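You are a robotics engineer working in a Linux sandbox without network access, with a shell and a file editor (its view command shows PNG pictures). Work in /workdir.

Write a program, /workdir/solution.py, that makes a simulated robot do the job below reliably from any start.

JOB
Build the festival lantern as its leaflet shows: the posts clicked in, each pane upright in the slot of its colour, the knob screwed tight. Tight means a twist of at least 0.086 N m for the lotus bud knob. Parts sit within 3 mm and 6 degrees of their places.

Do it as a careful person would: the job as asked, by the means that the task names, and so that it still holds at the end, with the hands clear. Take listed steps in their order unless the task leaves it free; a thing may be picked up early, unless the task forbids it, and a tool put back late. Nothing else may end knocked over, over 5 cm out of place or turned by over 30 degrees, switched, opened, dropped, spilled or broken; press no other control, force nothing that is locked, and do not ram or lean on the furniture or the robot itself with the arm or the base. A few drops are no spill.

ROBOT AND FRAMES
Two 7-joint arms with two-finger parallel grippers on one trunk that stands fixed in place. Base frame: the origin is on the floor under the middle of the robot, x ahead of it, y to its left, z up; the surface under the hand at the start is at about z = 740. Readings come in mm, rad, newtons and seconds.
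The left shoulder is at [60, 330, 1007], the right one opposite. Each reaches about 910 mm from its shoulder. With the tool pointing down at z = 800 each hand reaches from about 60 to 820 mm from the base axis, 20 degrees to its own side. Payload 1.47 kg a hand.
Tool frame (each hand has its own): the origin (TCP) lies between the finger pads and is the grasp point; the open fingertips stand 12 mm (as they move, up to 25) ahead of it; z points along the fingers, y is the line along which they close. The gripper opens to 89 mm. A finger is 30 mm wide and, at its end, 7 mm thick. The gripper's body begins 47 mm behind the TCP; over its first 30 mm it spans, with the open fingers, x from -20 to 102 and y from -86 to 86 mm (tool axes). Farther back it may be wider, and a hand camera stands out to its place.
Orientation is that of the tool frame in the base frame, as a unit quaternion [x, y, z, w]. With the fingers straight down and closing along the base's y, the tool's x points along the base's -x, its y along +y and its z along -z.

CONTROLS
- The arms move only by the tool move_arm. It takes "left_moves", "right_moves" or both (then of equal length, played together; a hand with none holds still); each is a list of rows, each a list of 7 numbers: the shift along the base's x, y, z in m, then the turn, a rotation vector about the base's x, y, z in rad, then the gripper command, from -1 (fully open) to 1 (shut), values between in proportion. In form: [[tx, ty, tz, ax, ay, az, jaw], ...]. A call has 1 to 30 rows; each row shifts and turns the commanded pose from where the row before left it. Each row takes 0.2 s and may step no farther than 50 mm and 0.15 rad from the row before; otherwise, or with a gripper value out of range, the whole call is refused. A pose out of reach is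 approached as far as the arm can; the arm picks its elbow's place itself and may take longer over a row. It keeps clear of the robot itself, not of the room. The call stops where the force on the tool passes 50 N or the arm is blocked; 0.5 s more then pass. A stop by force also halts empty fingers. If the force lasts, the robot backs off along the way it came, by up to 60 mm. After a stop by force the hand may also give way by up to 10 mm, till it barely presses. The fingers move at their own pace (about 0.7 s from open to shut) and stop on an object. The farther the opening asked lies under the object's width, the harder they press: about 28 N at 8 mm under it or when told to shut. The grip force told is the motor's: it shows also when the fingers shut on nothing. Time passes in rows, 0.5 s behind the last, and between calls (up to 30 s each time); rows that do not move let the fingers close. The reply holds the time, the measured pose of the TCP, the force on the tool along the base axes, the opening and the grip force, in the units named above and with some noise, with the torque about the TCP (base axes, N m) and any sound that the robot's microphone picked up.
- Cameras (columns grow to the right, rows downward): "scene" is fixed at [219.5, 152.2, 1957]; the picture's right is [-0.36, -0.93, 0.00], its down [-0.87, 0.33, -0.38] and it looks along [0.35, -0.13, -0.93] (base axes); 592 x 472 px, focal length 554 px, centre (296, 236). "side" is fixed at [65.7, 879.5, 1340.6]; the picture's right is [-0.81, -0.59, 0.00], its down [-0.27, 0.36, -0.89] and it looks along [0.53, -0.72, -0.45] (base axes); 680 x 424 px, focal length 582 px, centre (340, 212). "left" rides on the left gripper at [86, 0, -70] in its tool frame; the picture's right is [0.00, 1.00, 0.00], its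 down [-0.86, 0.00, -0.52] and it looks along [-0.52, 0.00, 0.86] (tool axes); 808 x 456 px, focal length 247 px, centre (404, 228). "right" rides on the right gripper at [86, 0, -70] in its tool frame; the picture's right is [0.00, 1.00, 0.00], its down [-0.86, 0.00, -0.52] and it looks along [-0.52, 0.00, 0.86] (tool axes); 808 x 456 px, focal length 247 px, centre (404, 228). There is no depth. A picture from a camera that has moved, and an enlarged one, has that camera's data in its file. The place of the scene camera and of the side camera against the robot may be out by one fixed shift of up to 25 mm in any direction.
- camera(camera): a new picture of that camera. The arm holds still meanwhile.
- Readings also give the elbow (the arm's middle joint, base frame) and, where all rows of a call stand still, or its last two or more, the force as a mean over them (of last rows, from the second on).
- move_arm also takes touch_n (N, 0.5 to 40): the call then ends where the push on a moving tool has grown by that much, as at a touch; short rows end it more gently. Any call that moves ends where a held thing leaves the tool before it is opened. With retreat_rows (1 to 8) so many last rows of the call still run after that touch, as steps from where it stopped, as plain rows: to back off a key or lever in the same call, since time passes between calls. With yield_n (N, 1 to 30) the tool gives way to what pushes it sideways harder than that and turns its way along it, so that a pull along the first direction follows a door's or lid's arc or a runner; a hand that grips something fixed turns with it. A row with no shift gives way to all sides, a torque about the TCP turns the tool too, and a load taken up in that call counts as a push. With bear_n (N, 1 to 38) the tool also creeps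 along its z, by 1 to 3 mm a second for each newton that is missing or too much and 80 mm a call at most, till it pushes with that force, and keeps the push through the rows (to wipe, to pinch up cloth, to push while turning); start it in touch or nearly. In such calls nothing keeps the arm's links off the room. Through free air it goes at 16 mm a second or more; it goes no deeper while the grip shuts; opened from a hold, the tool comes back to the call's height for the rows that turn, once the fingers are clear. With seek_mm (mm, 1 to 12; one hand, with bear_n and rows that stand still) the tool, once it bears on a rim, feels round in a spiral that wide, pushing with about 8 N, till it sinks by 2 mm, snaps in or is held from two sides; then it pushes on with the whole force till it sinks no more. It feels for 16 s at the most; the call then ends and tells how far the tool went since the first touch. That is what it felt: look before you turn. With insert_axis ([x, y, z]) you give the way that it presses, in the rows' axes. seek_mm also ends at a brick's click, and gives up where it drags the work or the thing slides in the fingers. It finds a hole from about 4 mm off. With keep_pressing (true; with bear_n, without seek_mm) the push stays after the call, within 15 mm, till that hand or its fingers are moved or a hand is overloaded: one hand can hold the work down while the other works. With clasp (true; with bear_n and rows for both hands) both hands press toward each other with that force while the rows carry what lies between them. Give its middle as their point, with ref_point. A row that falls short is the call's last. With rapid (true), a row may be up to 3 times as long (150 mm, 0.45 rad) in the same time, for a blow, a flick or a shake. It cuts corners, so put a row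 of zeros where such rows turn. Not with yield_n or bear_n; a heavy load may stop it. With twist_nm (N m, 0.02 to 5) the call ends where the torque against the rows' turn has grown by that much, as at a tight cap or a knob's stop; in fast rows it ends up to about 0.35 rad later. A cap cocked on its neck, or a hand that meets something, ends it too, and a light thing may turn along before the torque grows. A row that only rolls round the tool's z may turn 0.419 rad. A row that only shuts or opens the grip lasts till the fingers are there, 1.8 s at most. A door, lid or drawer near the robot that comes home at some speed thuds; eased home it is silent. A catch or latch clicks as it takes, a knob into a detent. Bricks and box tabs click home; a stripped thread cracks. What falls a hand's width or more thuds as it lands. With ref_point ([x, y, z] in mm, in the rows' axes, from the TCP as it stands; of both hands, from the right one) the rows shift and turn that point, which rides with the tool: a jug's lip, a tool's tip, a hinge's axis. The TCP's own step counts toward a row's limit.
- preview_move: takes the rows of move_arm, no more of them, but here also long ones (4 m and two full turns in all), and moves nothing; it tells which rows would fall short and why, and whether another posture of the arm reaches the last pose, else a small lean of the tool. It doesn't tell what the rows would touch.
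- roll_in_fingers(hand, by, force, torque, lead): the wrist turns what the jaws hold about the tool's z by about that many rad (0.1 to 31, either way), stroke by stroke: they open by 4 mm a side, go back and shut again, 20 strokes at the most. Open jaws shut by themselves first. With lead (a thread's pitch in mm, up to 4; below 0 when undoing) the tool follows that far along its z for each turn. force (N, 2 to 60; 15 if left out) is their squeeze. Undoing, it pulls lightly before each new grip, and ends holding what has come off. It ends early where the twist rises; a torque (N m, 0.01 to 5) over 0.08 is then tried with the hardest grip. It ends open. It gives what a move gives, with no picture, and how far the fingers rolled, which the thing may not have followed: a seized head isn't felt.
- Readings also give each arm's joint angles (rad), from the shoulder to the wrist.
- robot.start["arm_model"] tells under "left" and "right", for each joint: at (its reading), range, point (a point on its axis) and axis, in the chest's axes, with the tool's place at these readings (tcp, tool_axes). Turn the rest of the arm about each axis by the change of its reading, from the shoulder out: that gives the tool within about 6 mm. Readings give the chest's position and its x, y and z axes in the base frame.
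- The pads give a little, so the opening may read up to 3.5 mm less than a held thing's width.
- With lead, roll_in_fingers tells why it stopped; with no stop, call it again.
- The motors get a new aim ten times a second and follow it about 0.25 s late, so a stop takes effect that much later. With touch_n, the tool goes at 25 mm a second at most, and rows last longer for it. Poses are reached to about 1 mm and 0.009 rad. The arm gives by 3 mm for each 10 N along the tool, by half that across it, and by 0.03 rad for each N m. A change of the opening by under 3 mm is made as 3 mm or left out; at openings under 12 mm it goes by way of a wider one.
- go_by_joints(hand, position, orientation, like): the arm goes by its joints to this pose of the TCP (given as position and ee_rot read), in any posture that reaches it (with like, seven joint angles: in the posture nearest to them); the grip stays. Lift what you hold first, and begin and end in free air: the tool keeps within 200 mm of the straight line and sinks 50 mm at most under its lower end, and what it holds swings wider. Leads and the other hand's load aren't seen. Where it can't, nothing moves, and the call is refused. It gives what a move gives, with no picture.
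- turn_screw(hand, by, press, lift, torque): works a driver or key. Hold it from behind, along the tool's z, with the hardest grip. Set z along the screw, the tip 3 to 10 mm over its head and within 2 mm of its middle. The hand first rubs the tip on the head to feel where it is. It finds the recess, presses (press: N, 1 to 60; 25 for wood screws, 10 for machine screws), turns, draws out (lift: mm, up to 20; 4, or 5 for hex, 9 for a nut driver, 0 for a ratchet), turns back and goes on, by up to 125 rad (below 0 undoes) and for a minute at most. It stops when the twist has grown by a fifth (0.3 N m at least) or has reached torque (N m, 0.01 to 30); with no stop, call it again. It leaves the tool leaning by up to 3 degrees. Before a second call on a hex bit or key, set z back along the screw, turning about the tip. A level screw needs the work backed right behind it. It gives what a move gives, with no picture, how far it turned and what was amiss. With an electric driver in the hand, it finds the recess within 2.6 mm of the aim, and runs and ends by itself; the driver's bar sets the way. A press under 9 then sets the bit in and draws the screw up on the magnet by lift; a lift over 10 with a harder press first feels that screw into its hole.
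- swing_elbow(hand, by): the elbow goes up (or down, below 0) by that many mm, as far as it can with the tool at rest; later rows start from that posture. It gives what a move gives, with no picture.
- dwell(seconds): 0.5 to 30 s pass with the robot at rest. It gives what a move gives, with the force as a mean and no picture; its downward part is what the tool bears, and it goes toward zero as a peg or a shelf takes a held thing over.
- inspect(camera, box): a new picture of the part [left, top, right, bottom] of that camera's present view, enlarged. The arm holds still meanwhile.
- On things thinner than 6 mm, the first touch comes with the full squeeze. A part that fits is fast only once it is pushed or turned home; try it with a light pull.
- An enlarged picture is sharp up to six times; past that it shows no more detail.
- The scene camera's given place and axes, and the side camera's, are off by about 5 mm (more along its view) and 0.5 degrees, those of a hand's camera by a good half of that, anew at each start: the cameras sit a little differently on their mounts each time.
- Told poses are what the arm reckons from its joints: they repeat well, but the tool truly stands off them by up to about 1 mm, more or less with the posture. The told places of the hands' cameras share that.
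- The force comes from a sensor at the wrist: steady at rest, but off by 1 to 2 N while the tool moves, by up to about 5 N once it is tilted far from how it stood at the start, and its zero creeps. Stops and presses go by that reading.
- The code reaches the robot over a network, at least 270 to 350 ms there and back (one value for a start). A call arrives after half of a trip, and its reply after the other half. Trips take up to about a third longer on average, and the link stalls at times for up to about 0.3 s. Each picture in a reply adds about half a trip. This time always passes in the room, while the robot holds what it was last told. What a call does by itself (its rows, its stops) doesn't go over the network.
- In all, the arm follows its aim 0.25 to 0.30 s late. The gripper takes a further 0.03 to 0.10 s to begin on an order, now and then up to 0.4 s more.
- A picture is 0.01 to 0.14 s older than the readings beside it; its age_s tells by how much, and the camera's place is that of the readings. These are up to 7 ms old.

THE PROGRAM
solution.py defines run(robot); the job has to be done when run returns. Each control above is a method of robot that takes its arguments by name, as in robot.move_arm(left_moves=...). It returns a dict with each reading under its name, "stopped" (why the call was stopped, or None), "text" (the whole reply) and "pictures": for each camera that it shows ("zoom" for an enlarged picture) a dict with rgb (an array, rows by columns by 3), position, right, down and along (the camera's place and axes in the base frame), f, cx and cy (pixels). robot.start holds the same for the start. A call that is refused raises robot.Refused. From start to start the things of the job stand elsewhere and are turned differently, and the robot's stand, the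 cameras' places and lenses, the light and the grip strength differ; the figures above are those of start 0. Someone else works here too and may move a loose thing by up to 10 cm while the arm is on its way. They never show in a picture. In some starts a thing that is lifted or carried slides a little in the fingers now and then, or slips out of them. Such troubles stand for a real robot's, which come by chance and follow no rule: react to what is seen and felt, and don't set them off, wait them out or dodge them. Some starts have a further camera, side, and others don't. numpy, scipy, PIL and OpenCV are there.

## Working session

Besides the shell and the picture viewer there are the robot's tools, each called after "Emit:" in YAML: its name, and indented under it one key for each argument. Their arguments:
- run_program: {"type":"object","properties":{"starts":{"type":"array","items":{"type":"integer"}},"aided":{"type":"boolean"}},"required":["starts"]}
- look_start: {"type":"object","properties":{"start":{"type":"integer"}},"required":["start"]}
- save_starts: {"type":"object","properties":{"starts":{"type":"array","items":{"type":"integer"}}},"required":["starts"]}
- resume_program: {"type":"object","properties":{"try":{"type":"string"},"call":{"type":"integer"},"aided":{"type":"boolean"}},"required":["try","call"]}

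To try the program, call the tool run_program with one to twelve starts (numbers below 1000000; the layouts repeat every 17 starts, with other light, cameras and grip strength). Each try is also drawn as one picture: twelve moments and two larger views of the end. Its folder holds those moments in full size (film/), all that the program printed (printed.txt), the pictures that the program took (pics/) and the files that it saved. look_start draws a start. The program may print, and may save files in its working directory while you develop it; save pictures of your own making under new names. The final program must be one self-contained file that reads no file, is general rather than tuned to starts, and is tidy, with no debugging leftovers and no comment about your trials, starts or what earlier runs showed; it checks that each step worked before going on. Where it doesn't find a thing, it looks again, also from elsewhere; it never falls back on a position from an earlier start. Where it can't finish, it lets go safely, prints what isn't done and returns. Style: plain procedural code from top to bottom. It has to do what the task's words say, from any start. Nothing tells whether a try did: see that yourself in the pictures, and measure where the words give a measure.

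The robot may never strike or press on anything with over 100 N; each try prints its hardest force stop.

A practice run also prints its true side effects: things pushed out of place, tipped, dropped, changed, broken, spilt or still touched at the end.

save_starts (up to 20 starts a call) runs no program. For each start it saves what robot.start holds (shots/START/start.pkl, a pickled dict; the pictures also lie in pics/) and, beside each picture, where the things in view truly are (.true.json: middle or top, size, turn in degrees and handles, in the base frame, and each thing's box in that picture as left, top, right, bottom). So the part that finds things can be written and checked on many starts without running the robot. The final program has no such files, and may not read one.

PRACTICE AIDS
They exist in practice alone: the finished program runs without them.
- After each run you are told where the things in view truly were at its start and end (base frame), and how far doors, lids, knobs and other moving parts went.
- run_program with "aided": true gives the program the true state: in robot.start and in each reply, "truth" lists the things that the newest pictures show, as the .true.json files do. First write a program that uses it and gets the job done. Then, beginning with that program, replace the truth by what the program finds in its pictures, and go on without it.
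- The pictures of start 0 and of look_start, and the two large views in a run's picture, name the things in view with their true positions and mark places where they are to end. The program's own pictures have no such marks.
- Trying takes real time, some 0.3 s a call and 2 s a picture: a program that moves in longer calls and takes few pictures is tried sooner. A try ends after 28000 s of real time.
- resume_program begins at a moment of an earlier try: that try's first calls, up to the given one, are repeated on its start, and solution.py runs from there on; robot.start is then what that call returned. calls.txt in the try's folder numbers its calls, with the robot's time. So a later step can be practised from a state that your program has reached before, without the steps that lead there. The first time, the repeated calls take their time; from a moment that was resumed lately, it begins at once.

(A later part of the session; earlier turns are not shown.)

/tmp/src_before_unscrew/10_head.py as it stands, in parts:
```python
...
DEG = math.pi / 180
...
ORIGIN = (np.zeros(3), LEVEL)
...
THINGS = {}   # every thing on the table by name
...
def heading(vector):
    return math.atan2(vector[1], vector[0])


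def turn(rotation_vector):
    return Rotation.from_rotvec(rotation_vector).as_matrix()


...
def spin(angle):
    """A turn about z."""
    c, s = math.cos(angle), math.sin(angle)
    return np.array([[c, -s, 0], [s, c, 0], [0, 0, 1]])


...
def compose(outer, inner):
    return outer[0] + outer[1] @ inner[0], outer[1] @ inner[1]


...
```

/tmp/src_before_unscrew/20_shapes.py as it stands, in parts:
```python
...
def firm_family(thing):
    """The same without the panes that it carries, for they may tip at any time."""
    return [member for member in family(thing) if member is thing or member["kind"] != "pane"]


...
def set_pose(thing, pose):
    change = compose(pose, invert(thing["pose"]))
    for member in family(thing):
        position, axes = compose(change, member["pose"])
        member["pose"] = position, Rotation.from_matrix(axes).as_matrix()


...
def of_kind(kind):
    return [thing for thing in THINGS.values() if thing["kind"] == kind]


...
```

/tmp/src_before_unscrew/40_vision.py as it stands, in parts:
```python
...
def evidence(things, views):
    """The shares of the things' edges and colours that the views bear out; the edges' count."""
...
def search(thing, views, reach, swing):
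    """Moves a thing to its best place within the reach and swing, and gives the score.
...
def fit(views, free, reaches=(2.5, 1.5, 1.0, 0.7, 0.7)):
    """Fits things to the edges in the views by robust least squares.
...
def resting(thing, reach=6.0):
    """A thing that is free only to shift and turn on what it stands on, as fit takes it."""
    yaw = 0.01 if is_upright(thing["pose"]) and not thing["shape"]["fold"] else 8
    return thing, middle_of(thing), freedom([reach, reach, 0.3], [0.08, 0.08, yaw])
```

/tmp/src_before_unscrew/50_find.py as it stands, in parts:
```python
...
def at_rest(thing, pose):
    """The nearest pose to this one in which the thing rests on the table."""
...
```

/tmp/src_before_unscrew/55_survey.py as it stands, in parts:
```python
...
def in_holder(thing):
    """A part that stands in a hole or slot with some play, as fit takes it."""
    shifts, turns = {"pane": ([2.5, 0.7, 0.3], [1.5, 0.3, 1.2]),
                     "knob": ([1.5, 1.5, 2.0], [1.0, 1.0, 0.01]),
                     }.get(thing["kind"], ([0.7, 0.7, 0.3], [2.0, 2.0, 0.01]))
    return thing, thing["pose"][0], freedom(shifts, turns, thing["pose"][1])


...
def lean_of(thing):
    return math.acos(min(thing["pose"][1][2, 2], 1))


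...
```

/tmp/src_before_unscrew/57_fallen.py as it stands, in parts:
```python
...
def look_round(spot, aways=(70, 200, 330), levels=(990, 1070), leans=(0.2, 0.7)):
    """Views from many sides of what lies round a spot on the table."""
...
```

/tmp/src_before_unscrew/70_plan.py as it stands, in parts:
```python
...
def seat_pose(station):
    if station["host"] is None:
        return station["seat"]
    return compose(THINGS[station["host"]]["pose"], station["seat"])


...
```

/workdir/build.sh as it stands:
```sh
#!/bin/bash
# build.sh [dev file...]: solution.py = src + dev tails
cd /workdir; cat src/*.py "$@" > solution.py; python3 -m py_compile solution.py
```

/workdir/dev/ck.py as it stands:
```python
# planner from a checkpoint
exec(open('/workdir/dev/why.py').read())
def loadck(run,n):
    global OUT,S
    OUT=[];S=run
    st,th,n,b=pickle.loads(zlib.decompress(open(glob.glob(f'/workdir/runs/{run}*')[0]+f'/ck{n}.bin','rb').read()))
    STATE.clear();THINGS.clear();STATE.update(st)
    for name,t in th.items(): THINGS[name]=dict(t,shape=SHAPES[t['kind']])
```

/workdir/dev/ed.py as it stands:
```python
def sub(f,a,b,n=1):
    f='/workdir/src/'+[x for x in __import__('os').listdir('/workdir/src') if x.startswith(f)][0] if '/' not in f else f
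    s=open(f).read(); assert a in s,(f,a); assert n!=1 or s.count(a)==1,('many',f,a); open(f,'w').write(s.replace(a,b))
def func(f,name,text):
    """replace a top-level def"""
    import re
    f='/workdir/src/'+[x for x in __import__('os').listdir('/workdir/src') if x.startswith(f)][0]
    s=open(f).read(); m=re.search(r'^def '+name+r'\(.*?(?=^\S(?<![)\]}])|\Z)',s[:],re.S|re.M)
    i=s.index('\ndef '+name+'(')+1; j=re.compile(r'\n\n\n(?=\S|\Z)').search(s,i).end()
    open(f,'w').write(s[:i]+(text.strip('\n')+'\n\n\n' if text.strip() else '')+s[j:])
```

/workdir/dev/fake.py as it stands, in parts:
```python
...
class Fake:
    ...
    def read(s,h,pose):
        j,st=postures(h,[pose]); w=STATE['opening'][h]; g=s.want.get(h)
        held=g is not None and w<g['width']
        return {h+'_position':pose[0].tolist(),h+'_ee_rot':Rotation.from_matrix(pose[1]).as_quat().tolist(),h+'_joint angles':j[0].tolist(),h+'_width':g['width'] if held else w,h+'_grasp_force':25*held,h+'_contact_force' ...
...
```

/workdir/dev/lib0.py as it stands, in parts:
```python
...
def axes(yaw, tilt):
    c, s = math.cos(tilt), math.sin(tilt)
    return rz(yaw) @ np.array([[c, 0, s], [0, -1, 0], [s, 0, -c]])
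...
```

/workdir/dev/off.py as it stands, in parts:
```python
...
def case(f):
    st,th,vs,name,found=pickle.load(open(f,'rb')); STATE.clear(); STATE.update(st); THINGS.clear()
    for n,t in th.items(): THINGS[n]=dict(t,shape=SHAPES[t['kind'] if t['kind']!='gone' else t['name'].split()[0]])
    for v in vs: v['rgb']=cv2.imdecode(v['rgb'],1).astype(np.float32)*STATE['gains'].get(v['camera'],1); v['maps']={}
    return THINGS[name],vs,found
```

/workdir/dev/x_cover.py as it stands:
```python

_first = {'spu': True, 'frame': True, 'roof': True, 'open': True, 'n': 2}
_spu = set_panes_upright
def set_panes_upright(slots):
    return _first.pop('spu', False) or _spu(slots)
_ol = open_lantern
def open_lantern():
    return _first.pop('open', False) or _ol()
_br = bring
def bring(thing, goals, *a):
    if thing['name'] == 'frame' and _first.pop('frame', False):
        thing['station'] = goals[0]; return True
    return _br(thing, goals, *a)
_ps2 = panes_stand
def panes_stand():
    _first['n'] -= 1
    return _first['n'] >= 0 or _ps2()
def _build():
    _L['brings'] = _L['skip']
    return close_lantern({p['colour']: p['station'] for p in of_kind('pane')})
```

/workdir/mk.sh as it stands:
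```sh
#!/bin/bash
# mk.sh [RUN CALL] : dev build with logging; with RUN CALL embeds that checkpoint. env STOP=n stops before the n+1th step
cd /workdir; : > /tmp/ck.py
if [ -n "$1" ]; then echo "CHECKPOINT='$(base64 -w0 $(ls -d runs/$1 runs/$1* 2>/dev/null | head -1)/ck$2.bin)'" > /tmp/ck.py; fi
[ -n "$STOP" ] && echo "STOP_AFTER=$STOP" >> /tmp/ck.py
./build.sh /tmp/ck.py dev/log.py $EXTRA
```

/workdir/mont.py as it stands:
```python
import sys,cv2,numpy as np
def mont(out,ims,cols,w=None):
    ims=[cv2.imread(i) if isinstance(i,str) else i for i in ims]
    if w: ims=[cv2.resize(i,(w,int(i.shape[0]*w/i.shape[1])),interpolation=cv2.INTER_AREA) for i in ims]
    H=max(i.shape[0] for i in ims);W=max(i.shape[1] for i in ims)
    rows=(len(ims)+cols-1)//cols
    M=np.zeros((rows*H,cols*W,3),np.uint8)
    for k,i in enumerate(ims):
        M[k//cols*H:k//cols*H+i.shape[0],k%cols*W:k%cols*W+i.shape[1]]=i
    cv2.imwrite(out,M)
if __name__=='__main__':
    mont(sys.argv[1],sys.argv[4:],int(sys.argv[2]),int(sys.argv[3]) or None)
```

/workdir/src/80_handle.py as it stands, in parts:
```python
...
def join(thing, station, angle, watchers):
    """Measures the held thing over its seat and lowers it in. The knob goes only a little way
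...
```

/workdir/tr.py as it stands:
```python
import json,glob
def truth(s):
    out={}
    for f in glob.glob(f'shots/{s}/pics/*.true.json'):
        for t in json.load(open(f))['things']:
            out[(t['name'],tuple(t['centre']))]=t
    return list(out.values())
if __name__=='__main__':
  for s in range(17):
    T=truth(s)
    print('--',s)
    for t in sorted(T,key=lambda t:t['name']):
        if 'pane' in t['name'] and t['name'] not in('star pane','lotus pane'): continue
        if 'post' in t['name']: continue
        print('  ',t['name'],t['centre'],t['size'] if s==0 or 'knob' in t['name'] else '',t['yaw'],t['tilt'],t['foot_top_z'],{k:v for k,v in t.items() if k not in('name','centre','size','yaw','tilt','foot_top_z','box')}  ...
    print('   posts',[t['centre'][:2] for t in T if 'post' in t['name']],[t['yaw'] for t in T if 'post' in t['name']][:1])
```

```bash
cd /workdir && cat > dev/t25.py <<'E'
exec(open('/workdir/dev/off.py').read())
rng=np.random.default_rng(int(sys.argv[1]))
for f in sorted(glob.glob('data/stand/*'))[int(sys.argv[1])::2]:
    base,views,_=case(f); p0=base['pose']; out=[]
    for k in range(3):
        set_pose(base,p0 if k==0 else (p0[0]+np.r_[rng.uniform(-4,4,2),0],spin(rng.uniform(-2,2)*DEG)@p0[1]))
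        for v in views: v['error']=ORIGIN
        set_pose(base,at_rest(base,base['pose'])); t0=time.time()
        search(base,views,8,0.06); a=base['pose']; fit(views,[resting(base,1.5)])
        out.append(f"{a[0][0]:.1f},{a[0][1]:.1f}>{base['pose'][0][0]:.1f},{base['pose'][0][1]:.1f},{heading(base['pose'][1][:,0])/DEG:.1f} e{evidence(firm_family(base),views)[0]:.2f}")
    print(f[11:-4].ljust(14),f"{p0[0][0]:.1f},{p0[0][1]:.1f}",' | '.join(out),f'{time.time()-t0:.0f}s',flush=True)
E
export OMP_NUM_THREADS=1 OPENBLAS_NUM_THREADS=1; python3 dev/t25.py 0 > /tmp/a & python3 dev/t25.py 1 > /tmp/b; wait; sort /tmp/a /tmp/b
```

```text
031_start10_0  473.1,1.9 471.1,0.9>470.8,1.2,1.1 e0.78 | 471.2,1.1>470.9,1.2,1.0 e0.77 | 471.3,0.4>470.8,1.1,1.3 e0.77 1s
031_start11_0  519.0,-1.8 522.0,-3.8>521.8,-3.7,49.9 e0.86 | 522.1,-3.2>521.8,-3.7,49.9 e0.85 | 521.6,-3.3>521.7,-3.8,50.0 e0.85 1s
031_start13_0  512.8,-4.5 512.8,-2.5>512.7,-2.3,-37.4 e0.81 | 512.6,-2.7>512.6,-2.3,-37.3 e0.81 | 512.3,-3.0>512.6,-2.3,-37.4 e0.81 1s
031_start14_0  513.6,-5.1 513.6,-4.1>513.7,-4.8,25.1 e0.82 | 514.2,-3.8>513.9,-4.7,25.1 e0.82 | 513.8,-4.1>513.8,-4.9,25.1 e0.83 1s
031_start3_0   485.7,-46.7 484.7,-46.7>484.9,-46.8,6.8 e0.74 | 484.6,-46.4>484.9,-46.8,6.8 e0.74 | 484.1,-45.8>484.6,-46.4,6.8 e0.72 1s
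031_start5_0   488.4,-46.0 489.4,-45.0>489.2,-46.1,-36.2 e0.80 | 489.0,-45.7>489.1,-46.2,-36.0 e0.80 | 489.0,-46.0>489.1,-46.4,-36.0 e0.80 1s
031_start8_0   518.2,-7.0 519.2,-7.0>519.4,-7.0,-29.2 e0.79 | 519.6,-6.7>519.5,-7.0,-29.3 e0.80 | 519.2,-6.7>519.4,-7.0,-29.2 e0.78 1s
032_start3_0   484.9,-46.6 484.9,-46.6>485.2,-47.3,7.1 e0.73 | 485.5,-46.5>485.2,-47.2,6.8 e0.71 | 485.1,-46.7>485.2,-47.3,7.0 e0.74 1s
032_start3_1   486.4,-47.5 484.4,-46.5>484.7,-46.5,6.9 e0.74 | 484.3,-46.5>484.7,-46.5,6.9 e0.74 | 485.2,-47.1>485.3,-46.8,6.7 e0.71 1s
032_start3_2   485.4,-47.8 484.4,-46.8>484.5,-47.1,7.5 e0.73 | 484.1,-47.0>484.5,-47.1,7.5 e0.72 | 484.6,-46.5>484.5,-46.8,7.5 e0.72 1s
033_start3_0   484.9,-46.6 484.9,-46.6>485.2,-47.2,7.1 e0.76 | 485.4,-46.5>485.2,-47.0,7.0 e0.72 | 484.7,-47.4>485.1,-47.4,7.1 e0.78 1s
033_start3_1   486.9,-46.3 484.9,-48.3>485.2,-47.8,7.8 e0.68 | 485.0,-49.4>485.0,-48.4,8.1 e0.66 | 485.1,-49.4>485.3,-48.3,7.8 e0.67 1s
033_start3_2   485.3,-47.6 484.3,-46.6>484.3,-47.1,6.8 e0.72 | 484.2,-47.4>484.4,-47.5,6.8 e0.76 | 484.2,-47.0>484.3,-47.1,6.5 e0.73 1s
033_start3_3   484.3,-46.3 484.3,-46.3>484.2,-46.9,7.0 e0.75 | 484.6,-46.0>484.3,-46.6,7.0 e0.74 | 483.8,-46.1>484.1,-46.8,7.0 e0.76 1s
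033_start3_4   485.2,-48.9 484.2,-46.9>484.0,-47.4,7.4 e0.71 | 485.0,-46.2>484.3,-46.9,7.3 e0.69 | 484.3,-47.1>484.1,-47.6,7.3 e0.71 1s
034_start1_0   462.2,-65.5 462.2,-65.5>462.3,-65.7,-20.7 e0.84 | 461.9,-65.4>462.4,-65.7,-20.7 e0.84 | 462.3,-65.4>462.4,-65.7,-20.7 e0.84 1s
034_start1_1   462.5,-65.3 462.5,-65.3>462.3,-65.7,-20.7 e0.84 | 462.2,-65.6>462.4,-65.7,-20.7 e0.83 | 462.4,-65.2>462.3,-65.6,-20.7 e0.84 1s
034_start1_2   463.5,-65.7 462.5,-65.7>462.8,-65.8,-20.6 e0.81 | 462.7,-65.1>462.7,-65.7,-20.6 e0.82 | 462.8,-65.2>462.8,-65.7,-20.6 e0.81 1s
034_start1_3   462.2,-64.0 462.2,-64.0>462.2,-64.3,-23.3 e0.82 | 461.9,-63.8>462.1,-64.3,-23.3 e0.81 | 461.5,-63.1>462.0,-64.1,-23.3 e0.81 1s
035_start3_0   482.4,-45.2 484.4,-47.2>484.3,-47.4,8.1 e0.67 | 483.9,-46.6>483.9,-47.1,8.1 e0.69 | 484.3,-47.2>484.2,-47.4,8.0 e0.68 1s
```

```bash
cd /workdir && cat > dev/t24.py <<'E'
exec(open('/workdir/dev/off.py').read())
TIP={'031_start3_0':0,'032_start3_0':0,'032_start3_1':0,'032_start3_2':0,'033_start3_0':0,'033_start3_1':0,'034_start1_0':1,'035_start3_0':0}
for f in sorted(glob.glob('data/stand/*'))[int(sys.argv[1])::2]:
  out=[]
  for tag in sys.argv[2]:
    base,views,_=case(f)
    for v in views: v['error']=ORIGIN
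    set_pose(base,at_rest(base,base['pose']))
    if tag in 'bc':
        for p in of_kind('post'): set_pose(p,seat_pose(p['station']))
    search(base,views,8,0.06)
    if tag=='c': THINGS['frame']['host']=None
    fit(views,[resting(base,1.5)]); home=at_rest(base,base['pose']); rows=[]
    for pane in of_kind('pane'):
        ev=[]; foot,axes=compose(home,pane['station']['seat'])
        for lean in (6.7,-6.7,0):
            set_pose(base,home); set_pose(pane,(foot,turn(lean*DEG*axes[:,0])@axes)); fit(views,[resting(base,1.0),in_holder(pane)]); ev.append(evidence([pane],views)[0])
        set_pose(base,home); set_pose(pane,(foot,axes)); rows.append((max(ev[:2]),ev[2]))
    k=TIP.get(f[11:-4]); ups=[r for i,r in enumerate(rows) if i!=k]; w=max(ups,key=lambda r:r[0]-max(r[1]+.15,.7))
    out.append(f"{tag} yaw{heading(home[1][:,0])/DEG:6.1f} worst {w[0]:.2f}/{w[1]:.2f} "+(f"TIP {rows[k][0]:.2f}/{rows[k][1]:.2f}" if k is not None else ' '*13))
  print(f[11:-4].ljust(14),' | '.join(out),flush=True)
E
export OMP_NUM_THREADS=1 OPENBLAS_NUM_THREADS=1; python3 dev/t24.py 0 abc > /tmp/a & python3 dev/t24.py 1 abc > /tmp/b; wait; sort /tmp/a /tmp/b
```

```text
031_start10_0  a yaw   1.1 worst 0.81/0.85               | b yaw   1.0 worst 0.77/0.87               | c yaw   1.0 worst 0.57/0.66              
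031_start11_0  a yaw  49.9 worst 0.57/0.83               | b yaw  49.9 worst 0.58/0.84               | c yaw  49.6 worst 0.69/0.86              
031_start13_0  a yaw -37.4 worst 0.57/0.73               | b yaw -37.3 worst 0.57/0.73               | c yaw -37.5 worst 0.59/0.73              
031_start14_0  a yaw  25.1 worst 0.56/0.73               | b yaw  25.1 worst 0.56/0.74               | c yaw  24.7 worst 0.55/0.79              
031_start3_0   a yaw   6.8 worst 0.56/0.65 TIP 0.70/0.55 | b yaw   6.8 worst 0.53/0.47 TIP 0.73/0.55 | c yaw   7.0 worst 0.56/0.65 TIP 0.91/0.54
031_start5_0   a yaw -36.2 worst 0.55/0.53               | b yaw -36.1 worst 0.56/0.55               | c yaw -36.3 worst 0.49/0.55              
031_start8_0   a yaw -29.2 worst 0.70/0.69               | b yaw -29.2 worst 0.71/0.61               | c yaw -29.4 worst 0.67/0.78              
032_start3_0   a yaw   7.1 worst 0.55/0.64 TIP 0.89/0.59 | b yaw   7.1 worst 0.57/0.62 TIP 0.89/0.62 | c yaw   7.1 worst 0.58/0.60 TIP 0.88/0.49
032_start3_1   a yaw   6.9 worst 0.53/0.62 TIP 0.71/0.46 | b yaw   6.6 worst 0.54/0.59 TIP 0.83/0.56 | c yaw   6.6 worst 0.62/0.36 TIP 0.83/0.52
032_start3_2   a yaw   7.5 worst 0.58/0.55 TIP 0.93/0.54 | b yaw   7.2 worst 0.59/0.33 TIP 0.93/0.49 | c yaw   7.1 worst 0.60/0.66 TIP 0.92/0.54
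033_start3_0   a yaw   7.1 worst 0.63/0.69 TIP 0.89/0.58 | b yaw   7.1 worst 0.62/0.68 TIP 0.88/0.58 | c yaw   7.1 worst 0.58/0.58 TIP 0.88/0.59
033_start3_1   a yaw   7.8 worst 0.50/0.59 TIP 0.93/0.50 | b yaw   7.8 worst 0.65/0.58 TIP 0.93/0.54 | c yaw   7.6 worst 0.64/0.45 TIP 0.93/0.52
033_start3_2   a yaw   6.8 worst 0.50/0.61               | b yaw   6.8 worst 0.59/0.71               | c yaw   6.7 worst 0.52/0.66              
033_start3_3   a yaw   7.0 worst 0.63/0.48               | b yaw   7.0 worst 0.60/0.37               | c yaw   6.7 worst 0.64/0.62              
033_start3_4   a yaw   7.4 worst 0.51/0.66               | b yaw   7.4 worst 0.52/0.67               | c yaw   7.2 worst 0.51/0.63              
034_start1_0   a yaw -20.7 worst 0.71/0.92 TIP 0.90/0.58 | b yaw -20.7 worst 0.74/0.93 TIP 0.91/0.58 | c yaw -20.6 worst 0.74/0.93 TIP 0.89/0.54
034_start1_1   a yaw -20.7 worst 0.71/0.95               | b yaw -20.6 worst 0.72/0.95               | c yaw -20.6 worst 0.50/0.69              
034_start1_2   a yaw -20.6 worst 0.98/0.98               | b yaw -20.6 worst 0.98/0.97               | c yaw -20.6 worst 0.98/0.98              
034_start1_3   a yaw -23.3 worst 0.80/0.99               | b yaw -23.3 worst 0.81/0.98               | c yaw -23.4 worst 0.87/0.98              
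035_start3_0   a yaw   8.1 worst 0.56/0.68 TIP 0.81/0.60 | b yaw   7.9 worst 0.56/0.50 TIP 0.79/0.60 | c yaw   7.1 worst 0.54/0.54 TIP 0.93/0.61
```

```bash
cd /workdir && cat > /tmp/e.py <<'E'
exec(open('/workdir/dev/ed.py').read())
func('57','panes_stand','''def find_tip(pane, views):
    """Sets a pane upright, or tipped against either rail where the views clearly show that."""
    base, shares = THINGS["base"], {}
    home, (foot, axes) = base["pose"], seat_pose(pane["station"])
    poses = {lean: (foot, turn(lean * DEG * axes[:, 0]) @ axes) for lean in (0, 6.7, -6.7)}
    for lean, pose in poses.items():
        set_pose(pane, pose)
        fit(views, [resting(base, 1.0), in_holder(pane)])
        shares[lean] = evidence([pane], views)[0]
        set_pose(base, home)
    shares[0] = max(shares[0] + 0.15, 0.73)
    set_pose(pane, poses[max(shares, key=shares.get)])


def panes_stand():
    """Whether views from round the covered lantern show all panes upright. Frame and roof have
    play, so the base is measured without them."""
    base, frame = THINGS["base"], THINGS["frame"]
    views = look_round(base["pose"][0], (260, 340), (900, 970), (0.7, 1.1))
    set_pose(base, at_rest(base, base["pose"]))
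    for post in of_kind("post"):
        set_pose(post, seat_pose(post["station"]))
    search(base, views, 8, 0.06)
    found, frame["host"] = base["pose"], None
    fit(views, [resting(base, 1.5)])
    set_pose(base, at_rest(base, base["pose"]))
    for pane in of_kind("pane"):
        find_tip(pane, views)
    set_pose(base, found)
    frame["host"] = "base"
    return max(map(lean_of, of_kind("pane"))) < DEG
''')
E
python3 /tmp/e.py
cat > dev/t26.py <<'E'
exec(open('/workdir/dev/off.py').read())
rng=np.random.default_rng(5)
for f in sorted(glob.glob('data/stand/*'))[int(sys.argv[1])::2]:
    out=[]
    for k in range(2):
        base,views,_=case(f); look_round=lambda *a: views; p0=base['pose']
        for v in views: v['error']=ORIGIN
        if k: set_pose(base,(p0[0]+np.r_[rng.uniform(-4,4,2),0],spin(rng.uniform(-2,2)*DEG)@p0[1]))
        panes_stand(); out.append(''.join(str(round(lean_of(p)/DEG)) for p in of_kind('pane')))
    print(f[11:-4], *out)
E
export OMP_NUM_THREADS=1 OPENBLAS_NUM_THREADS=1; python3 dev/t26.py 0 > /tmp/a & python3 dev/t26.py 1 > /tmp/b; wait; sort /tmp/a /tmp/b | paste - - -
EXTRA=dev/x_cover.py ./mk.sh 031_start3 1110
```

```text
031_start10_0 000000 000000	031_start11_0 000000 000000	031_start13_0 000000 000000
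031_start14_0 000000 000000	031_start3_0 700000 700000	031_start5_0 000000 000000
031_start8_0 000000 000000	032_start3_0 700000 700000	032_start3_1 700000 700000
032_start3_2 700000 700000	033_start3_0 700000 700000	033_start3_1 700000 700000
033_start3_2 000000 000000	033_start3_3 000000 000000	033_start3_4 000000 000000
034_start1_0 070000 070000	034_start1_1 000000 000000	034_start1_2 000000 000000
034_start1_3 000000 000000	035_start3_0 700000 700000	
```

Emit:
resume_program:
  try: "031_start3"
  call: 1110

```text
start 3: the program ran to its end; ended at 3957 s after 526 calls; force stops 0; side effects: none; picture: runs/036_start3/film.png
truly, at the start (base frame, mm): lantern base middle [620.0, -61.0, 756.0], turned 8.0 degrees; lantern lamp middle [856.0, -230.0, 790.0], turned 134.0 degrees; shadow drum middle [877.0, -326.0, 768.0], turned -79.0 degrees; carp pane middle [627.0, -233.0, 805.0], turned -93.0 degrees; star pane middle [731.0, -238.0, 805.0], turned -93.0 degrees; lotus pane middle [557.0, -230.0, 805.0], turned -93.0 degrees; moon pane middle [662.0, -234.0, 805.0], turned -93.0 degrees; hare pane middle [592.0, -231.0, 805.0], turned -93.0 degrees; drum pane middle [697.0, -236.0, 805.0], turned -93.0 degrees; top frame middle [646.0, 317.0, 772.0], turned -65.0 degrees; lantern roof middle [633.0, -424.0, 762.0], turned -14.0 degrees; lantern post middle [566.0, 158.0, 813.0], turned -91.0 degrees; lantern post middle [606.0, 157.0, 813.0], turned -91.0 degrees; lantern post middle [646.0, 156.0, 813.0], turned -91.0 degrees; lantern post middle [565.0, 118.0, 813.0], turned -91.0 degrees; lantern post middle [605.0, 117.0, 813.0], turned -91.0 degrees
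truly, at the end (base frame, mm): lantern base middle [486.0, -47.0, 756.0], turned 7.0 degrees; lantern lamp middle [487.0, -47.0, 808.0], turned 111.0 degrees; shadow drum middle [486.0, -47.0, 822.0], turned -72.0 degrees; carp pane middle [493.0, -116.0, 817.0], turned -173.0 degrees; star pane middle [550.0, -75.0, 817.0], turned -113.0 degrees; lotus pane middle [541.0, -5.0, 817.0], turned -53.0 degrees; moon pane middle [477.0, 21.0, 817.0], turned -173.0 degrees; hare pane middle [422.0, -21.0, 817.0], turned -113.0 degrees; drum pane middle [431.0, -89.0, 817.0], turned 127.0 degrees; top frame middle [486.0, -47.0, 914.0], turned -52.0 degrees; lantern roof middle [486.0, -47.0, 914.0], turned 7.0 degrees; lantern post middle [534.0, -111.0, 826.0], turned -94.0 degrees; lantern post middle [454.0, -121.0, 826.0], turned 132.0 degrees; lantern post middle [406.0, -57.0, 826.0], turned -86.0 degrees; lantern post middle [565.0, -38.0, 826.0], turned -42.0 degrees; lantern post middle [517.0, 26.0, 826.0], turned -114.0 degrees
panes_stand FAILED #1215-1232 52s; leans [6.7, 0.0, 0.0, 0.0, 0.0, 0.0]
leans [0.0, 0.0, 0.0, 0.0, 0.0, 0.0]
leans [0.0, 0.0, 0.0, 0.0, 0.0, 0.0]
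leans [0.0, 0.0, 0.0, 0.0, 0.0, 0.0]
The lantern is built.
cpu 143s calls 1636 time 3957
```

```bash
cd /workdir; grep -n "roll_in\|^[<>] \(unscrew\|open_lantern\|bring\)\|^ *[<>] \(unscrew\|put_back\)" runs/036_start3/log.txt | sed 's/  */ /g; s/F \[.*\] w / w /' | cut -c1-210
```

```text
2:> bring roof [@frame] None
86:< bring True (6s)
88:> bring knob [@roof] screw
158: #1173 t2539 roll_in_fingers r0 {'by': 0.8, 'force': 15, 'torque': 0.13, 'lead': 1.0} [486.3 -46.5 970.3]  w 38.5 0.1 fingers rolled: 0.803 | strokes: 1
173: #1178 t2608 roll_in_fingers r0 {'by': 20, 'force': 15, 'torque': 0.13, 'lead': 1.0} [485.6 -45.7 969.2]  w 38.5 0.1 fingers rolled: 17.628 | strokes: 7
188: #1183 t2673 roll_in_fingers r0 {'by': 20, 'force': 15, 'torque': 0.13, 'lead': 1.0} [487.1 -47.5 965.5]  w 38.5 0.1 fingers rolled: 15.708 | strokes: 6
246: #1201 t2709 roll_in_fingers r0 {'by': 0.8, 'force': 15, 'torque': 0.13, 'lead': 1.0} [487.3 -47.6 964.6]  w 38.7 0.0 fingers rolled: 0.803 | strokes: 1
263: #1208 t2741 roll_in_fingers r0 {'by': 20, 'force': 15, 'torque': 0.13, 'lead': 1.0} [486.7 -46.8 962.4]  w 39.2 0.2 the twist at the wrist rose to the torque asked for fingers rolled: 2.793 | strokes: 4 | 
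296:< bring True (10s)
359:> open_lantern
378: > unscrew knob @roof
379: #1240 t2897 roll_in_fingers l0 {'by': -20, 'force': 15, 'torque': 1, 'lead': -1.0} [487.7 -47.1 969.6]  w 39.2 0.0 fingers rolled: -15.184 | strokes: 6
396: #1247 t2980 roll_in_fingers l0 {'by': -20, 'force': 15, 'torque': 1, 'lead': -1.0} [486.8 -45.4 967.3]  w 38.5 0.1 fingers rolled: -15.708 | strokes: 6
411: #1252 t3030 roll_in_fingers l0 {'by': -20, 'force': 15, 'torque': 1, 'lead': -1.0} [486.3 -46.2 974. ]  w 25.5 27.5 it has come off its thread and is still held fingers rolled: -9.599 | strokes: 4 | stoppe
413: < unscrew True 
414: > put_back knob [@None @None @None @None]
434: < put_back None 
648:< open_lantern True (18s)
929:> bring frame [@base] None
1038:< bring True (8s)
1106:> bring roof [@frame] None
1190:< bring True (5s)
1255:> bring knob [@roof] screw
1329: #1595 t3730 roll_in_fingers l0 {'by': 0.8, 'force': 15, 'torque': 0.13, 'lead': 1.0} [485.5 -47.3 971.1]  w 38.5 0.0 fingers rolled: 0.803 | strokes: 1
1344: #1600 t3797 roll_in_fingers l0 {'by': 20, 'force': 15, 'torque': 0.13, 'lead': 1.0} [485. -47.6 968.1]  w 38.5 0.1 fingers rolled: 18.151 | strokes: 7
1359: #1605 t3862 roll_in_fingers l0 {'by': 20, 'force': 15, 'torque': 0.13, 'lead': 1.0} [485. -46.7 964.4]  w 38.5 0.0 fingers rolled: 15.708 | strokes: 6
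1374: #1610 t3892 roll_in_fingers l0 {'by': 20, 'force': 15, 'torque': 0.13, 'lead': 1.0} [484.6 -47.5 965.1]  w 38.5 0.1 the twist at the wrist rose to the torque asked for fingers rolled: 2.286 | strokes: 3 |
1407:< bring True (8s)
```

```bash
cd /workdir && ./build.sh && awk 'length>100 {print FILENAME":"FNR": "$0}' src/*.py; python3 -m pyflakes solution.py 2>&1 | head; python3 - <<'E'
import ast,re
s=open('solution.py').read(); t=ast.parse(s)
names=[n.name for n in t.body if isinstance(n,ast.FunctionDef)]+[x.id for n in t.body if isinstance(n,ast.Assign) for tg in n.targets for x in ast.walk(tg) if isinstance(x,ast.Name)]
loads=[n.id for n in ast.walk(t) if isinstance(n,ast.Name) and isinstance(n.ctx,ast.Load)]
print('unused',[n for n in names if n not in loads]); print('dups',{n for n in names if names.count(n)>1})
for f in ast.walk(t):
    if isinstance(f,ast.FunctionDef):
        used={n.id for n in ast.walk(f) if isinstance(n,ast.Name) and isinstance(n.ctx,ast.Load)}
        st={n.id for n in ast.walk(f) if isinstance(n,ast.Name) and isinstance(n.ctx,ast.Store)}
        u=[a.arg for a in f.args.args if a.arg not in used]+[x for x in st if x not in used and x!='_']
        sh=[x for x in st|{a.arg for a in f.args.args} if x in names]
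        if u or sh: print(f.name,'unused',u,'shadows',sh)
E
```

```text
src/30_arm.py:69:     stretch, across = norm(points[:, 4] - points[:, 0]), norm(points[:, 4] - shoulder(other_hand(hand)))
src/57_fallen.py:72:         return np.max([sample_map(picture, name, shrink, project(view, places)) for name in names], 0)
src/57_fallen.py:77:     alike, anew = likeness_at(view, points), likeness_at(unexplained(view, [thing, *unlike]), points)
src/57_fallen.py:84:     ends, scores, kept = np.array([[p[0], p[0] + 100 * p[1][:, 2]] for p in poses]), scores.copy(), []
src/57_fallen.py:264:     near = [other for other in known_things([thing]) if other["host"] is None and not is_askew(other)
src/57_fallen.py:275:         fits += [found for pose in poses_like(thing) for found in fit_freely(thing, views, pose, near)]
src/70_plan.py:152:             gap = min(gap, hand_gap(tree, tool, grip["width"]), hand_gap(tree, risen, grip["width"]),
src/70_plan.py:347:                 cost += max(best_stance(hand, tree, thing, pose, 0, grip, [angle])[0] for pose in way)
src/80_handle.py:161:     """Passes the held thing from hand to hand till it is held by a grip that serves at a station."""
python3.13: No module named pyflakes
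unused ['run']
dups set()
postures unused [] shadows ['roll']
sweep unused ['row'] shadows []
sort_colours unused ['row'] shadows []
calibrate unused [] shadows ['roll']
viewpoints unused [] shadows ['roll']
afloat unused [] shadows ['play']
swept unused [] shadows ['roll']
best_stance unused ['behind_it'] shadows ['roll']
plan_meeting unused [] shadows ['roll']
lay_down unused [] shadows ['roll']
in_fingers unused [] shadows ['play']
press unused ['station'] shadows []
```

```bash
cd /workdir && cat src/10_head.py | head -60; sed -n 48,82p src/30_arm.py
```

```text
"""Builds the festival lantern in the order of its leaflet.

Lengths are in mm and angles in rad. A pose is a pair (position, axes). Each thing is found by
fitting its known shape to the pictures, and is looked at again before it is taken or joined.
"""
import itertools
import math

import cv2
import numpy as np
from scipy.ndimage import gaussian_filter
from scipy.optimize import least_squares, linear_sum_assignment
from scipy.spatial import ConvexHull, cKDTree
from scipy.spatial.transform import Rotation

HANDS = ("left", "right")
SIDE = {"left": 1.0, "right": -1.0}
TABLE = 740.0
OPEN = 89.0
DEG = math.pi / 180
UP = np.array([0.0, 0.0, 1.0])
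LEVEL = np.eye(3)
ORIGIN = (np.zeros(3), LEVEL)
SITE = np.array([510.0, 0.0, TABLE])   # where both hands reach all round the lantern
TWIST = 0.13   # N m; safely over the 0.086 that counts as tight
PANE_ORDER = ("orange", "blue", "green", "yellow", "red", "purple")

STATE = {}    # the robot, its latest readings, its aims and the cameras' corrections
THINGS = {}   # every thing on the table by name


# ---------------------------------------------------------------- vectors and poses

def vec(*numbers):
    return np.array(numbers, float)


def norm(vector):
    return np.linalg.norm(vector, axis=-1)


def unit(vector):
    return vector / np.maximum(norm(vector), 1e-9)[..., None]


def wrap(angle, period=2 * math.pi):
    return (angle + period / 2) % period - period / 2


def heading(vector):
    return math.atan2(vector[1], vector[0])


def turn(rotation_vector):
    return Rotation.from_rotvec(rotation_vector).as_matrix()


def turn_of(axes):
    return Rotation.from_matrix(axes).as_rotvec()


def postures(hand, poses):
    """Joint angles with the elbow up for each pose, and the strain: over 1 it is out of reach."""
    model, side = STATE["model"][hand], SIDE[hand]
    positions, axes = np.array([p[0] for p in poses]), np.array([p[1] for p in poses])
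    rest = []
    for pose in poses:
        bearing, lean, roll = split_axes(hand, pose)
        rest.append([-side * bearing, 0.5, 0, 1.6, 0, max(1.1 + lean[1], 0.3), side * roll])
    joints = np.array(rest)
    for _ in range(16):
        points, directions, position, now = arm_links(hand, joints)
        error = np.c_[(positions - position) / 300, turn_of(axes @ now.transpose(0, 2, 1))]
        jacobian = np.concatenate([np.cross(directions, position[:, None] - points) / 300,
                                   directions], 2) * vec(1, 1, 0.4, 1, 1, 1, 1)[:, None]
        step = jacobian @ np.linalg.solve(jacobian.transpose(0, 2, 1) @ jacobian
                                          + 0.001 * np.eye(6), error[..., None])
        step = step[..., 0] * vec(1, 1, 0.4, 1, 1, 1, 1)
        joints += step / np.maximum(np.abs(step).max(1, keepdims=True) / 0.4, 1)
        joints[:, 3] = np.maximum(joints[:, 3], 0.45)
    room = np.minimum(joints - model["range"][:, 0], model["range"][:, 1] - joints).min(1)
    stretch, across = norm(points[:, 4] - points[:, 0]), norm(points[:, 4] - shoulder(other_hand(hand)))
    strain = np.max([(stretch - 546) / 100, (330 - stretch) / 100, (365 - across) / 100,
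                     (0.75 - room) / 0.55], 0)
    return joints, np.maximum(strain, 0) + 2 * (norm(error) > 0.006)


def arm_balls(hand, joints):
    """For rows of joint angles: the middles and radii of balls that cover forearm and wrist."""
    points, directions, position, axes = arm_links(hand, joints)
    elbow, wrist, outward = points[:, 3], points[:, 4], SIDE[hand] * directions[:, 5]
    middles = [elbow + t * (wrist - elbow) for t in np.linspace(0, 1, 7)]
    middles += [wrist + 62 * outward, wrist + 50 * outward + 0.2 * (elbow - wrist)]
    middles += [position - back * axes[:, :, 2] for back in (160, 200, 240, 275)]
    return np.stack(middles, 1), vec(62, 56, 52, 50, 48, 48, 48, 42, 42, 44, 45, 46, 46)
```

```bash
cd /workdir && sed -n '1,29p;53,318p' src/57_fallen.py
```

```text
# ---------------------------------------------------------------- finding what has fallen

CELL = 5.0   # the side of the cells in which a fallen thing is sought


def viewpoints(hand, spot, tree, aways, levels, leans):
    """Poses in easy reach from which the hand faces a spot, each with how awkward it is."""
    bearing, poses = heading(spot - shoulder(hand)), []
    for around, away, level, lean, roll in grid(span(2.0, 0.4), aways, levels, leans,
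                                                (-1.4, 0, 1.4)):
        toward = spin(bearing + around)[:, 0]
        poses.append((vec(*(spot - away * toward)[:2], level),
                      turn(lean * np.cross(toward, UP)) @ tool_axes(bearing + roll)))
    joints, strain = postures(hand, poses)
    wrists = arm_links(hand, joints)[0][:, 4]
    own_side = (SIDE[hand] * wrists[:, 1] > 40) & (wrists[:, 0] > 130)
    awkward = (0.15 - joints[:, 1]).clip(0) + (0.5 - joints[:, 5]).clip(0) + strain ** 3
    easy = (strain < 0.8) & own_side & (arm_gaps(tree, hand, joints) > 40)
    return [(poses[k], awkward[k]) for k in np.flatnonzero(easy)]


def go_and_look(hand, ranked, tree):
    """Takes the hand to the best of some (cost, pose) that has room and a way to it."""
    roomy = (pose for _, pose in sorted(ranked, key=lambda pair: pair[0])
             if hand_gap(tree, pose, OPEN) > 35)
    STATE["opening"][hand] = OPEN
    return any(travel(hand, pose) for pose in itertools.islice(roomy, 6))



def buried(points, things):
    """Which points lie well inside the table or one of the things."""
    inside = points[:, 2] < TABLE - 2
    for thing in things:
        near = np.flatnonzero(norm(points - middle_of(thing)) < thing["shape"]["radius"])
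        local = carry(invert(thing["pose"]), points[near])
        for planes in thing["shape"]["solids"]:
            inside[near] |= (local @ planes[:, :3].T + planes[:, 3]).max(1) < -1.5
    return inside


def colour_votes(thing, view, points):
    """How much a view speaks for or against the thing being at each point. Its colour counts
    for little in front of known things that have that colour too."""
    shrink = shrink_for(view, points.mean(0), 0.6 * CELL)
    names = {thing["colour"] or COLOUR_NAMES[int(c)] for c in set(thing["shape"]["dots"][:, 6])}

    def likeness_at(picture, places):
        return np.max([sample_map(picture, name, shrink, project(view, places)) for name in names], 0)

    others = known_things([thing])
    unlike = [other for other in others if other["kind"] != "leaflet" and np.mean(
        np.r_[0, likeness_at(view, dots_in_sight(view, [other], 100)[0])] > 0.4) < 0.3]
    alike, anew = likeness_at(view, points), likeness_at(unexplained(view, [thing, *unlike]), points)
    seen = np.concatenate([in_sight(view, part, others) for part in np.array_split(points, 40)])
    return seen * ((alike - 0.3).clip(max=0.12) + (anew - 0.4).clip(0, 0.25))


def unlike_ones(poses, scores, apart, most):
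    """The best poses, leaving out those whose ends are near those of a better one."""
    ends, scores, kept = np.array([[p[0], p[0] + 100 * p[1][:, 2]] for p in poses]), scores.copy(), []
    while len(kept) < most and scores.max() > -9:
        kept.append(poses[scores.argmax()])
        scores[norm(ends - ends[scores.argmax()]).sum(1) < apart] = -9
    return kept


def likely_poses(thing, views, spot):
    """Poses of any kind round a spot, at which the views show the thing's colours and edges."""
    shape, size = thing["shape"], (69, 69, 50)
    cells = np.indices(size).reshape(3, -1).T
    points = spot + CELL * (cells - (34, 34, -0.5))
    votes = np.mean([colour_votes(thing, view, points) for view in views], axis=0)
    votes = np.where(buried(points, known_things([thing])), -0.3, votes).reshape(size)
    smooth = gaussian_filter(votes.clip(0), shape["radius"] / CELL / 5)
    middles = np.argsort(-smooth.ravel())[:6000]
    rim = int(shape["radius"] / CELL) + 2
    votes = np.pad(votes, rim, constant_values=-0.2).astype(np.float32)
    strides = np.array(votes.strides) // votes.itemsize
    body = shape["dots"][:40, :3] - shape["dots"][:40, 3:6] - shape["middle"]
    turns = Rotation.random(2000, random_state=0).as_matrix()
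    starts = (cells[middles] + rim) @ strides
    offsets = (body @ turns.transpose(0, 2, 1) / CELL).round().astype(int) @ strides
    scores = np.array([votes.ravel()[row[:, None] + starts].mean(0) for row in offsets])
    poses = [(points[middle] - turns[k] @ shape["middle"], turns[k])
             for middle, k in zip(middles, scores.argmax(0))]
    poses, merits = unlike_ones(poses, scores.max(0), 25, 150), []
    for pose in poses:
        set_pose(thing, pose)
        merits.append(sum(sweep(thing, view, 3 * grid(*[(-1, 0, 1)] * 3), [0 * UP], 4, 40, 80)
                          for view in views).max())
    return unlike_ones(poses, np.array(merits), 50, 6)


def rod_merits(view, field, shrink, middles, ways):
    """How well a map of edges shows both long sides of a post that lies at each middle and way."""
    normals = unit(np.cross(ways, middles - eye_of(view)[0]))
    x, y = across_edges(view, normals).T
    axis = middles + np.linspace(-58, 58, 12)[:, None, None] * ways
    sides = [(sample(field, (project(view, axis + side * normals) + 0.5) / shrink - 0.5)
              * np.c_[x * x - y * y, 2 * x * y]).sum(2) for side in (-6, 6)]
    return np.minimum(*sides).clip(0).mean(0)


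def likely_rods(post, views, spot):
    """Poses round a spot at which the views show a post's long edges where nothing known has any.
    Each is first sought level in one view, and then along that view's lines of sight."""
    maps, poses, merits = [], [], []
    for view in views:
        shrink = shrink_for(view, spot, 2.0)
        field = scaled_map(view, "edges", shrink)
        fresh = np.ones(field.shape[:2], np.uint8)
        for x, y in project(view, edges_in_sight(view, known_things([post]), 9999)[0]) / shrink:
            cv2.circle(fresh, (int(x), int(y)), 1, 0, -1)
        maps.append((view, field * fresh[..., None], shrink))
    flat = grid(span(170, 14), span(170, 2.5), [24])
    level = [(spot + point, axes[:, 0]) for axes in map(spin, np.arange(0, 180, 3) * DEG)
             for point in flat @ axes.T]
    middles, ways = map(np.array, zip(*level))
    heights = TABLE + grid(range(6, 130, 3), range(6, 130, 3))
    for view, field, shrink in maps:
        scores, eye = rod_merits(view, field, shrink, middles, ways), eye_of(view)[0]
        for _ in range(4):
            k = scores.argmax()
            scores[(norm(middles - middles[k]) < 25) & (np.abs(ways @ ways[k]) > 0.9)] = 0
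            rays = middles[k] + np.outer((-55, 55), ways[k]) - eye
            ends = eye + rays * ((heights - eye[2]) / rays[:, 2])[..., None]
            tried = ends.mean(1), unit(ends[:, 1] - ends[:, 0])
            total = sum(rod_merits(*each, *tried) for each in maps)
            middle, way = (column[total.argmax()] for column in tried)
            poses.append((middle - 68 * way, align(UP, way)))
            merits.append(total.max())
    return unlike_ones(poses, np.array(merits), 40, 4)


def afloat(thing, play):
    """A thing that is free in every way, as fit takes it."""
    return thing, middle_of(thing), freedom([play] * 3, [play * 90 / thing["shape"]["radius"]] * 3)


def search_freely(thing, views):
    """Moves and turns a thing every way, in ever smaller steps, to where the views show it."""
    for step in (4.0, 3.0, 1.5):
        shifts = step * grid(*[range(-2, 3)] * 3)
        turns = grid((-1, 0, 1), (-1, 0, 1), (-1, 0, 1) if thing["shape"]["fold"] else [0])
        turns = turns * (1.5 * step / vec(*thing["shape"]["reaches"])) @ thing["pose"][1].T
        scores = sum(sweep(thing, view, shifts, turns, step, 60, 120) for view in views)
        row, column = np.unravel_index(scores.argmax(), scores.shape)
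        set_pose(thing, shifted(pivoted(thing["pose"], turn(turns[row]), pivot_of(thing)),
                                shifts[column]))


def tell_top(pane, views):
    """Turns a loose pane's pose end for end if the views say so: its dark rim is widest at the
    foot, and its emblem is nearer the top."""
    vote = 0.0
    for view in views:
        face = 2.5 * np.sign(carry(invert(pane["pose"]), eye_of(view)[0])[1])
        for way in (1, -1):
            rim, field, emblem = (carry(pane["pose"], grid(range(-wide, wide + 1, 2), [face],
                                                           59 + way * np.arange(*heights)))
                                  for wide, heights in ((22, (-52, -45)), (22, (-41, -35)),
                                                        (8, (13, 25))))
            rim, field, emblem = (sample(view["rgb"], project(view, points))[
                in_sight(view, points, known_things([pane]))] for points in (rim, field, emblem))
            clear = abs(unit(eye_of(view)[0] - middle_of(pane)) @ pane["pose"][1][:, 1])
            if min(len(rim), len(field)) > 40:
                vote += way * clear * np.log(np.median(field.sum(1)) / np.median(rim.sum(1)))
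            if len(emblem) > 40:
                vote += 0.3 * way * clear * (colour_distance(chroma(emblem), pane["colour"])
                                             > 0.3).mean()
    if vote < 0:
        set_pose(pane, end_for_end(pane))


def is_near_seat(thing, station):
    off = thing["pose"][0] - seat_pose(station)[0]
    return (norm(off[:2]) < (9 if thing["kind"] == "pane" else 3)
            and abs(off[2]) < station["short"] + 1 and lean_of(thing) < 9 * DEG)


def fit_freely(thing, views, pose, near):
    """Fits a thing from a pose, free in every way and then at rest, with the things near it.
    Gives (merit, pose) for each fit that is possible and borne out."""
    fits, others = [], known_things([thing])
    skins, places = cKDTree(skin_of(others)), [other["pose"] for other in near]
    set_pose(thing, pose)
    search_freely(thing, views)
    for at_ease in (False, True):
        if at_ease and norm(middle_of(thing) - carry(at_rest(thing, thing["pose"]),
                                                     thing["shape"]["middle"])) > 10:
            break
        if at_ease:
            set_pose(thing, at_rest(thing, thing["pose"]))
        fit(views, [resting(thing) if at_ease else afloat(thing, 4)]
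            + [resting(other, 0.3) for other in near])
        for other, place in zip(near, places):
            set_pose(other, place)
        skin = skin_of([thing])
        if (skins.query(skin)[0] < 3).mean() < 0.65 and buried(skin, others).mean() < 0.2 \
                and borne_out([thing], views):
            fits.append((merit_of(thing, views) + 0.02 * at_ease, thing["pose"]))
    return fits


def end_for_end(thing):
    return pivoted(thing["pose"], turn(math.pi * thing["pose"][1][:, 1]), middle_of(thing))


def turns_like(thing):
    return [thing["pose"], end_for_end(thing)]


def rests_like(thing):
    """Every way in which a compact thing may rest where it is posed."""
    start, spot, poses = thing["pose"], middle_of(thing), []
    for position, axes in resting_poses(thing["kind"]) if thing["shape"]["radius"] < 60 else ():
        for yaw in np.arange(1 if is_upright((position, axes)) else 6) * 60 * DEG:
            place_middle(thing, (position, spin(yaw) @ axes), spot)
            poses.append(thing["pose"])
    set_pose(thing, start)
    return poses


def review(things, views):
    """Checks how seated parts lean after a knock. Those that the views don't bear out are lost."""
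    for thing in things:
        if thing["host"]:
            find_lean(thing, views)
            fit(views, [resting(root_of(thing), 0.1), in_holder(thing)])
            edges, _, count = evidence([thing], views)
            for member in family(thing) if count > 200 and edges < 0.5 else ():
                member.update(host=None, lost=True)


def find_fallen(thing, least=1.2):
    """Looks for a part round where it was last known, however it has come to lie."""
    start, spot = thing["pose"], vec(*middle_of(thing)[:2], TABLE)
    views = look_round(spot)
    stations = [station for station in thing["stations"] if station["host"]]
    near = [other for other in known_things([thing]) if other["host"] is None and not is_askew(other)
            and other["kind"] != "leaflet" and norm(other["pose"][0] - spot) < 300]
    fit(views, [resting(other) for other in near])
    for other in near:
        set_pose(other, at_rest(other, other["pose"]))
    poses = [pose for view in views[::3] for _, pose in likely_rests(thing, view, spot, 230)[:2]]
    poses += [start, *map(seat_pose, stations), *likely_poses(thing, views, spot)]
    poses += likely_rods(thing, views, spot) if thing["kind"] == "post" else []
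    fits = [found for pose in poses for found in fit_freely(thing, views, pose, near)]
    for poses_like in (rests_like, turns_like) if fits else ():
        set_pose(thing, max(fits, key=lambda found: found[0])[1])
        fits += [found for pose in poses_like(thing) for found in fit_freely(thing, views, pose, near)]
    merit, pose = max(fits, key=lambda found: found[0], default=(0, start))
    thing["lost"] = merit < least
    set_pose(thing, start if thing["lost"] else pose)
    if thing["lost"]:
        return False
    if thing["kind"] == "pane":
        tell_top(thing, views)
    pose = thing["pose"]
    if not any(is_near_seat(thing, station) and fit_seated(thing, station, views)
               for station in stations):
        set_pose(thing, pose)
        thing.update(lost=False, failures=[])
        if not is_askew(thing):
            set_pose(thing, at_rest(thing, pose))
    review([other for other in known_things([thing])
            if norm((middle_of(other) - middle_of(thing))[:2]) < 150], views)
    return True


def find_rolled(thing):
    """Looks for a part all over the table, and closely at each new spot where it seems to be."""
    start = thing["pose"]
    searched = [middle_of(thing)]
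    for view in lookouts():
        if find(thing, view):
            thing["lost"] = True
            if norm((middle_of(thing) - searched)[:, :2]).min() > 100:
                searched.append(middle_of(thing))
                if find_fallen(thing):
                    return True
    set_pose(thing, start)
    return False


def find_missing():
    """Finds again whatever has dropped out of a hand or is not where it was."""
    holders = [THINGS[name] for name in ("base", "rack", "block")]
    return find_lost(holders) and all(
        find_fallen(thing) or find_rolled(thing) or find_fallen(thing, 1.05)
        for thing in THINGS.values() if thing["lost"] and thing["host"] is None)


def find_tip(pane, views):
```

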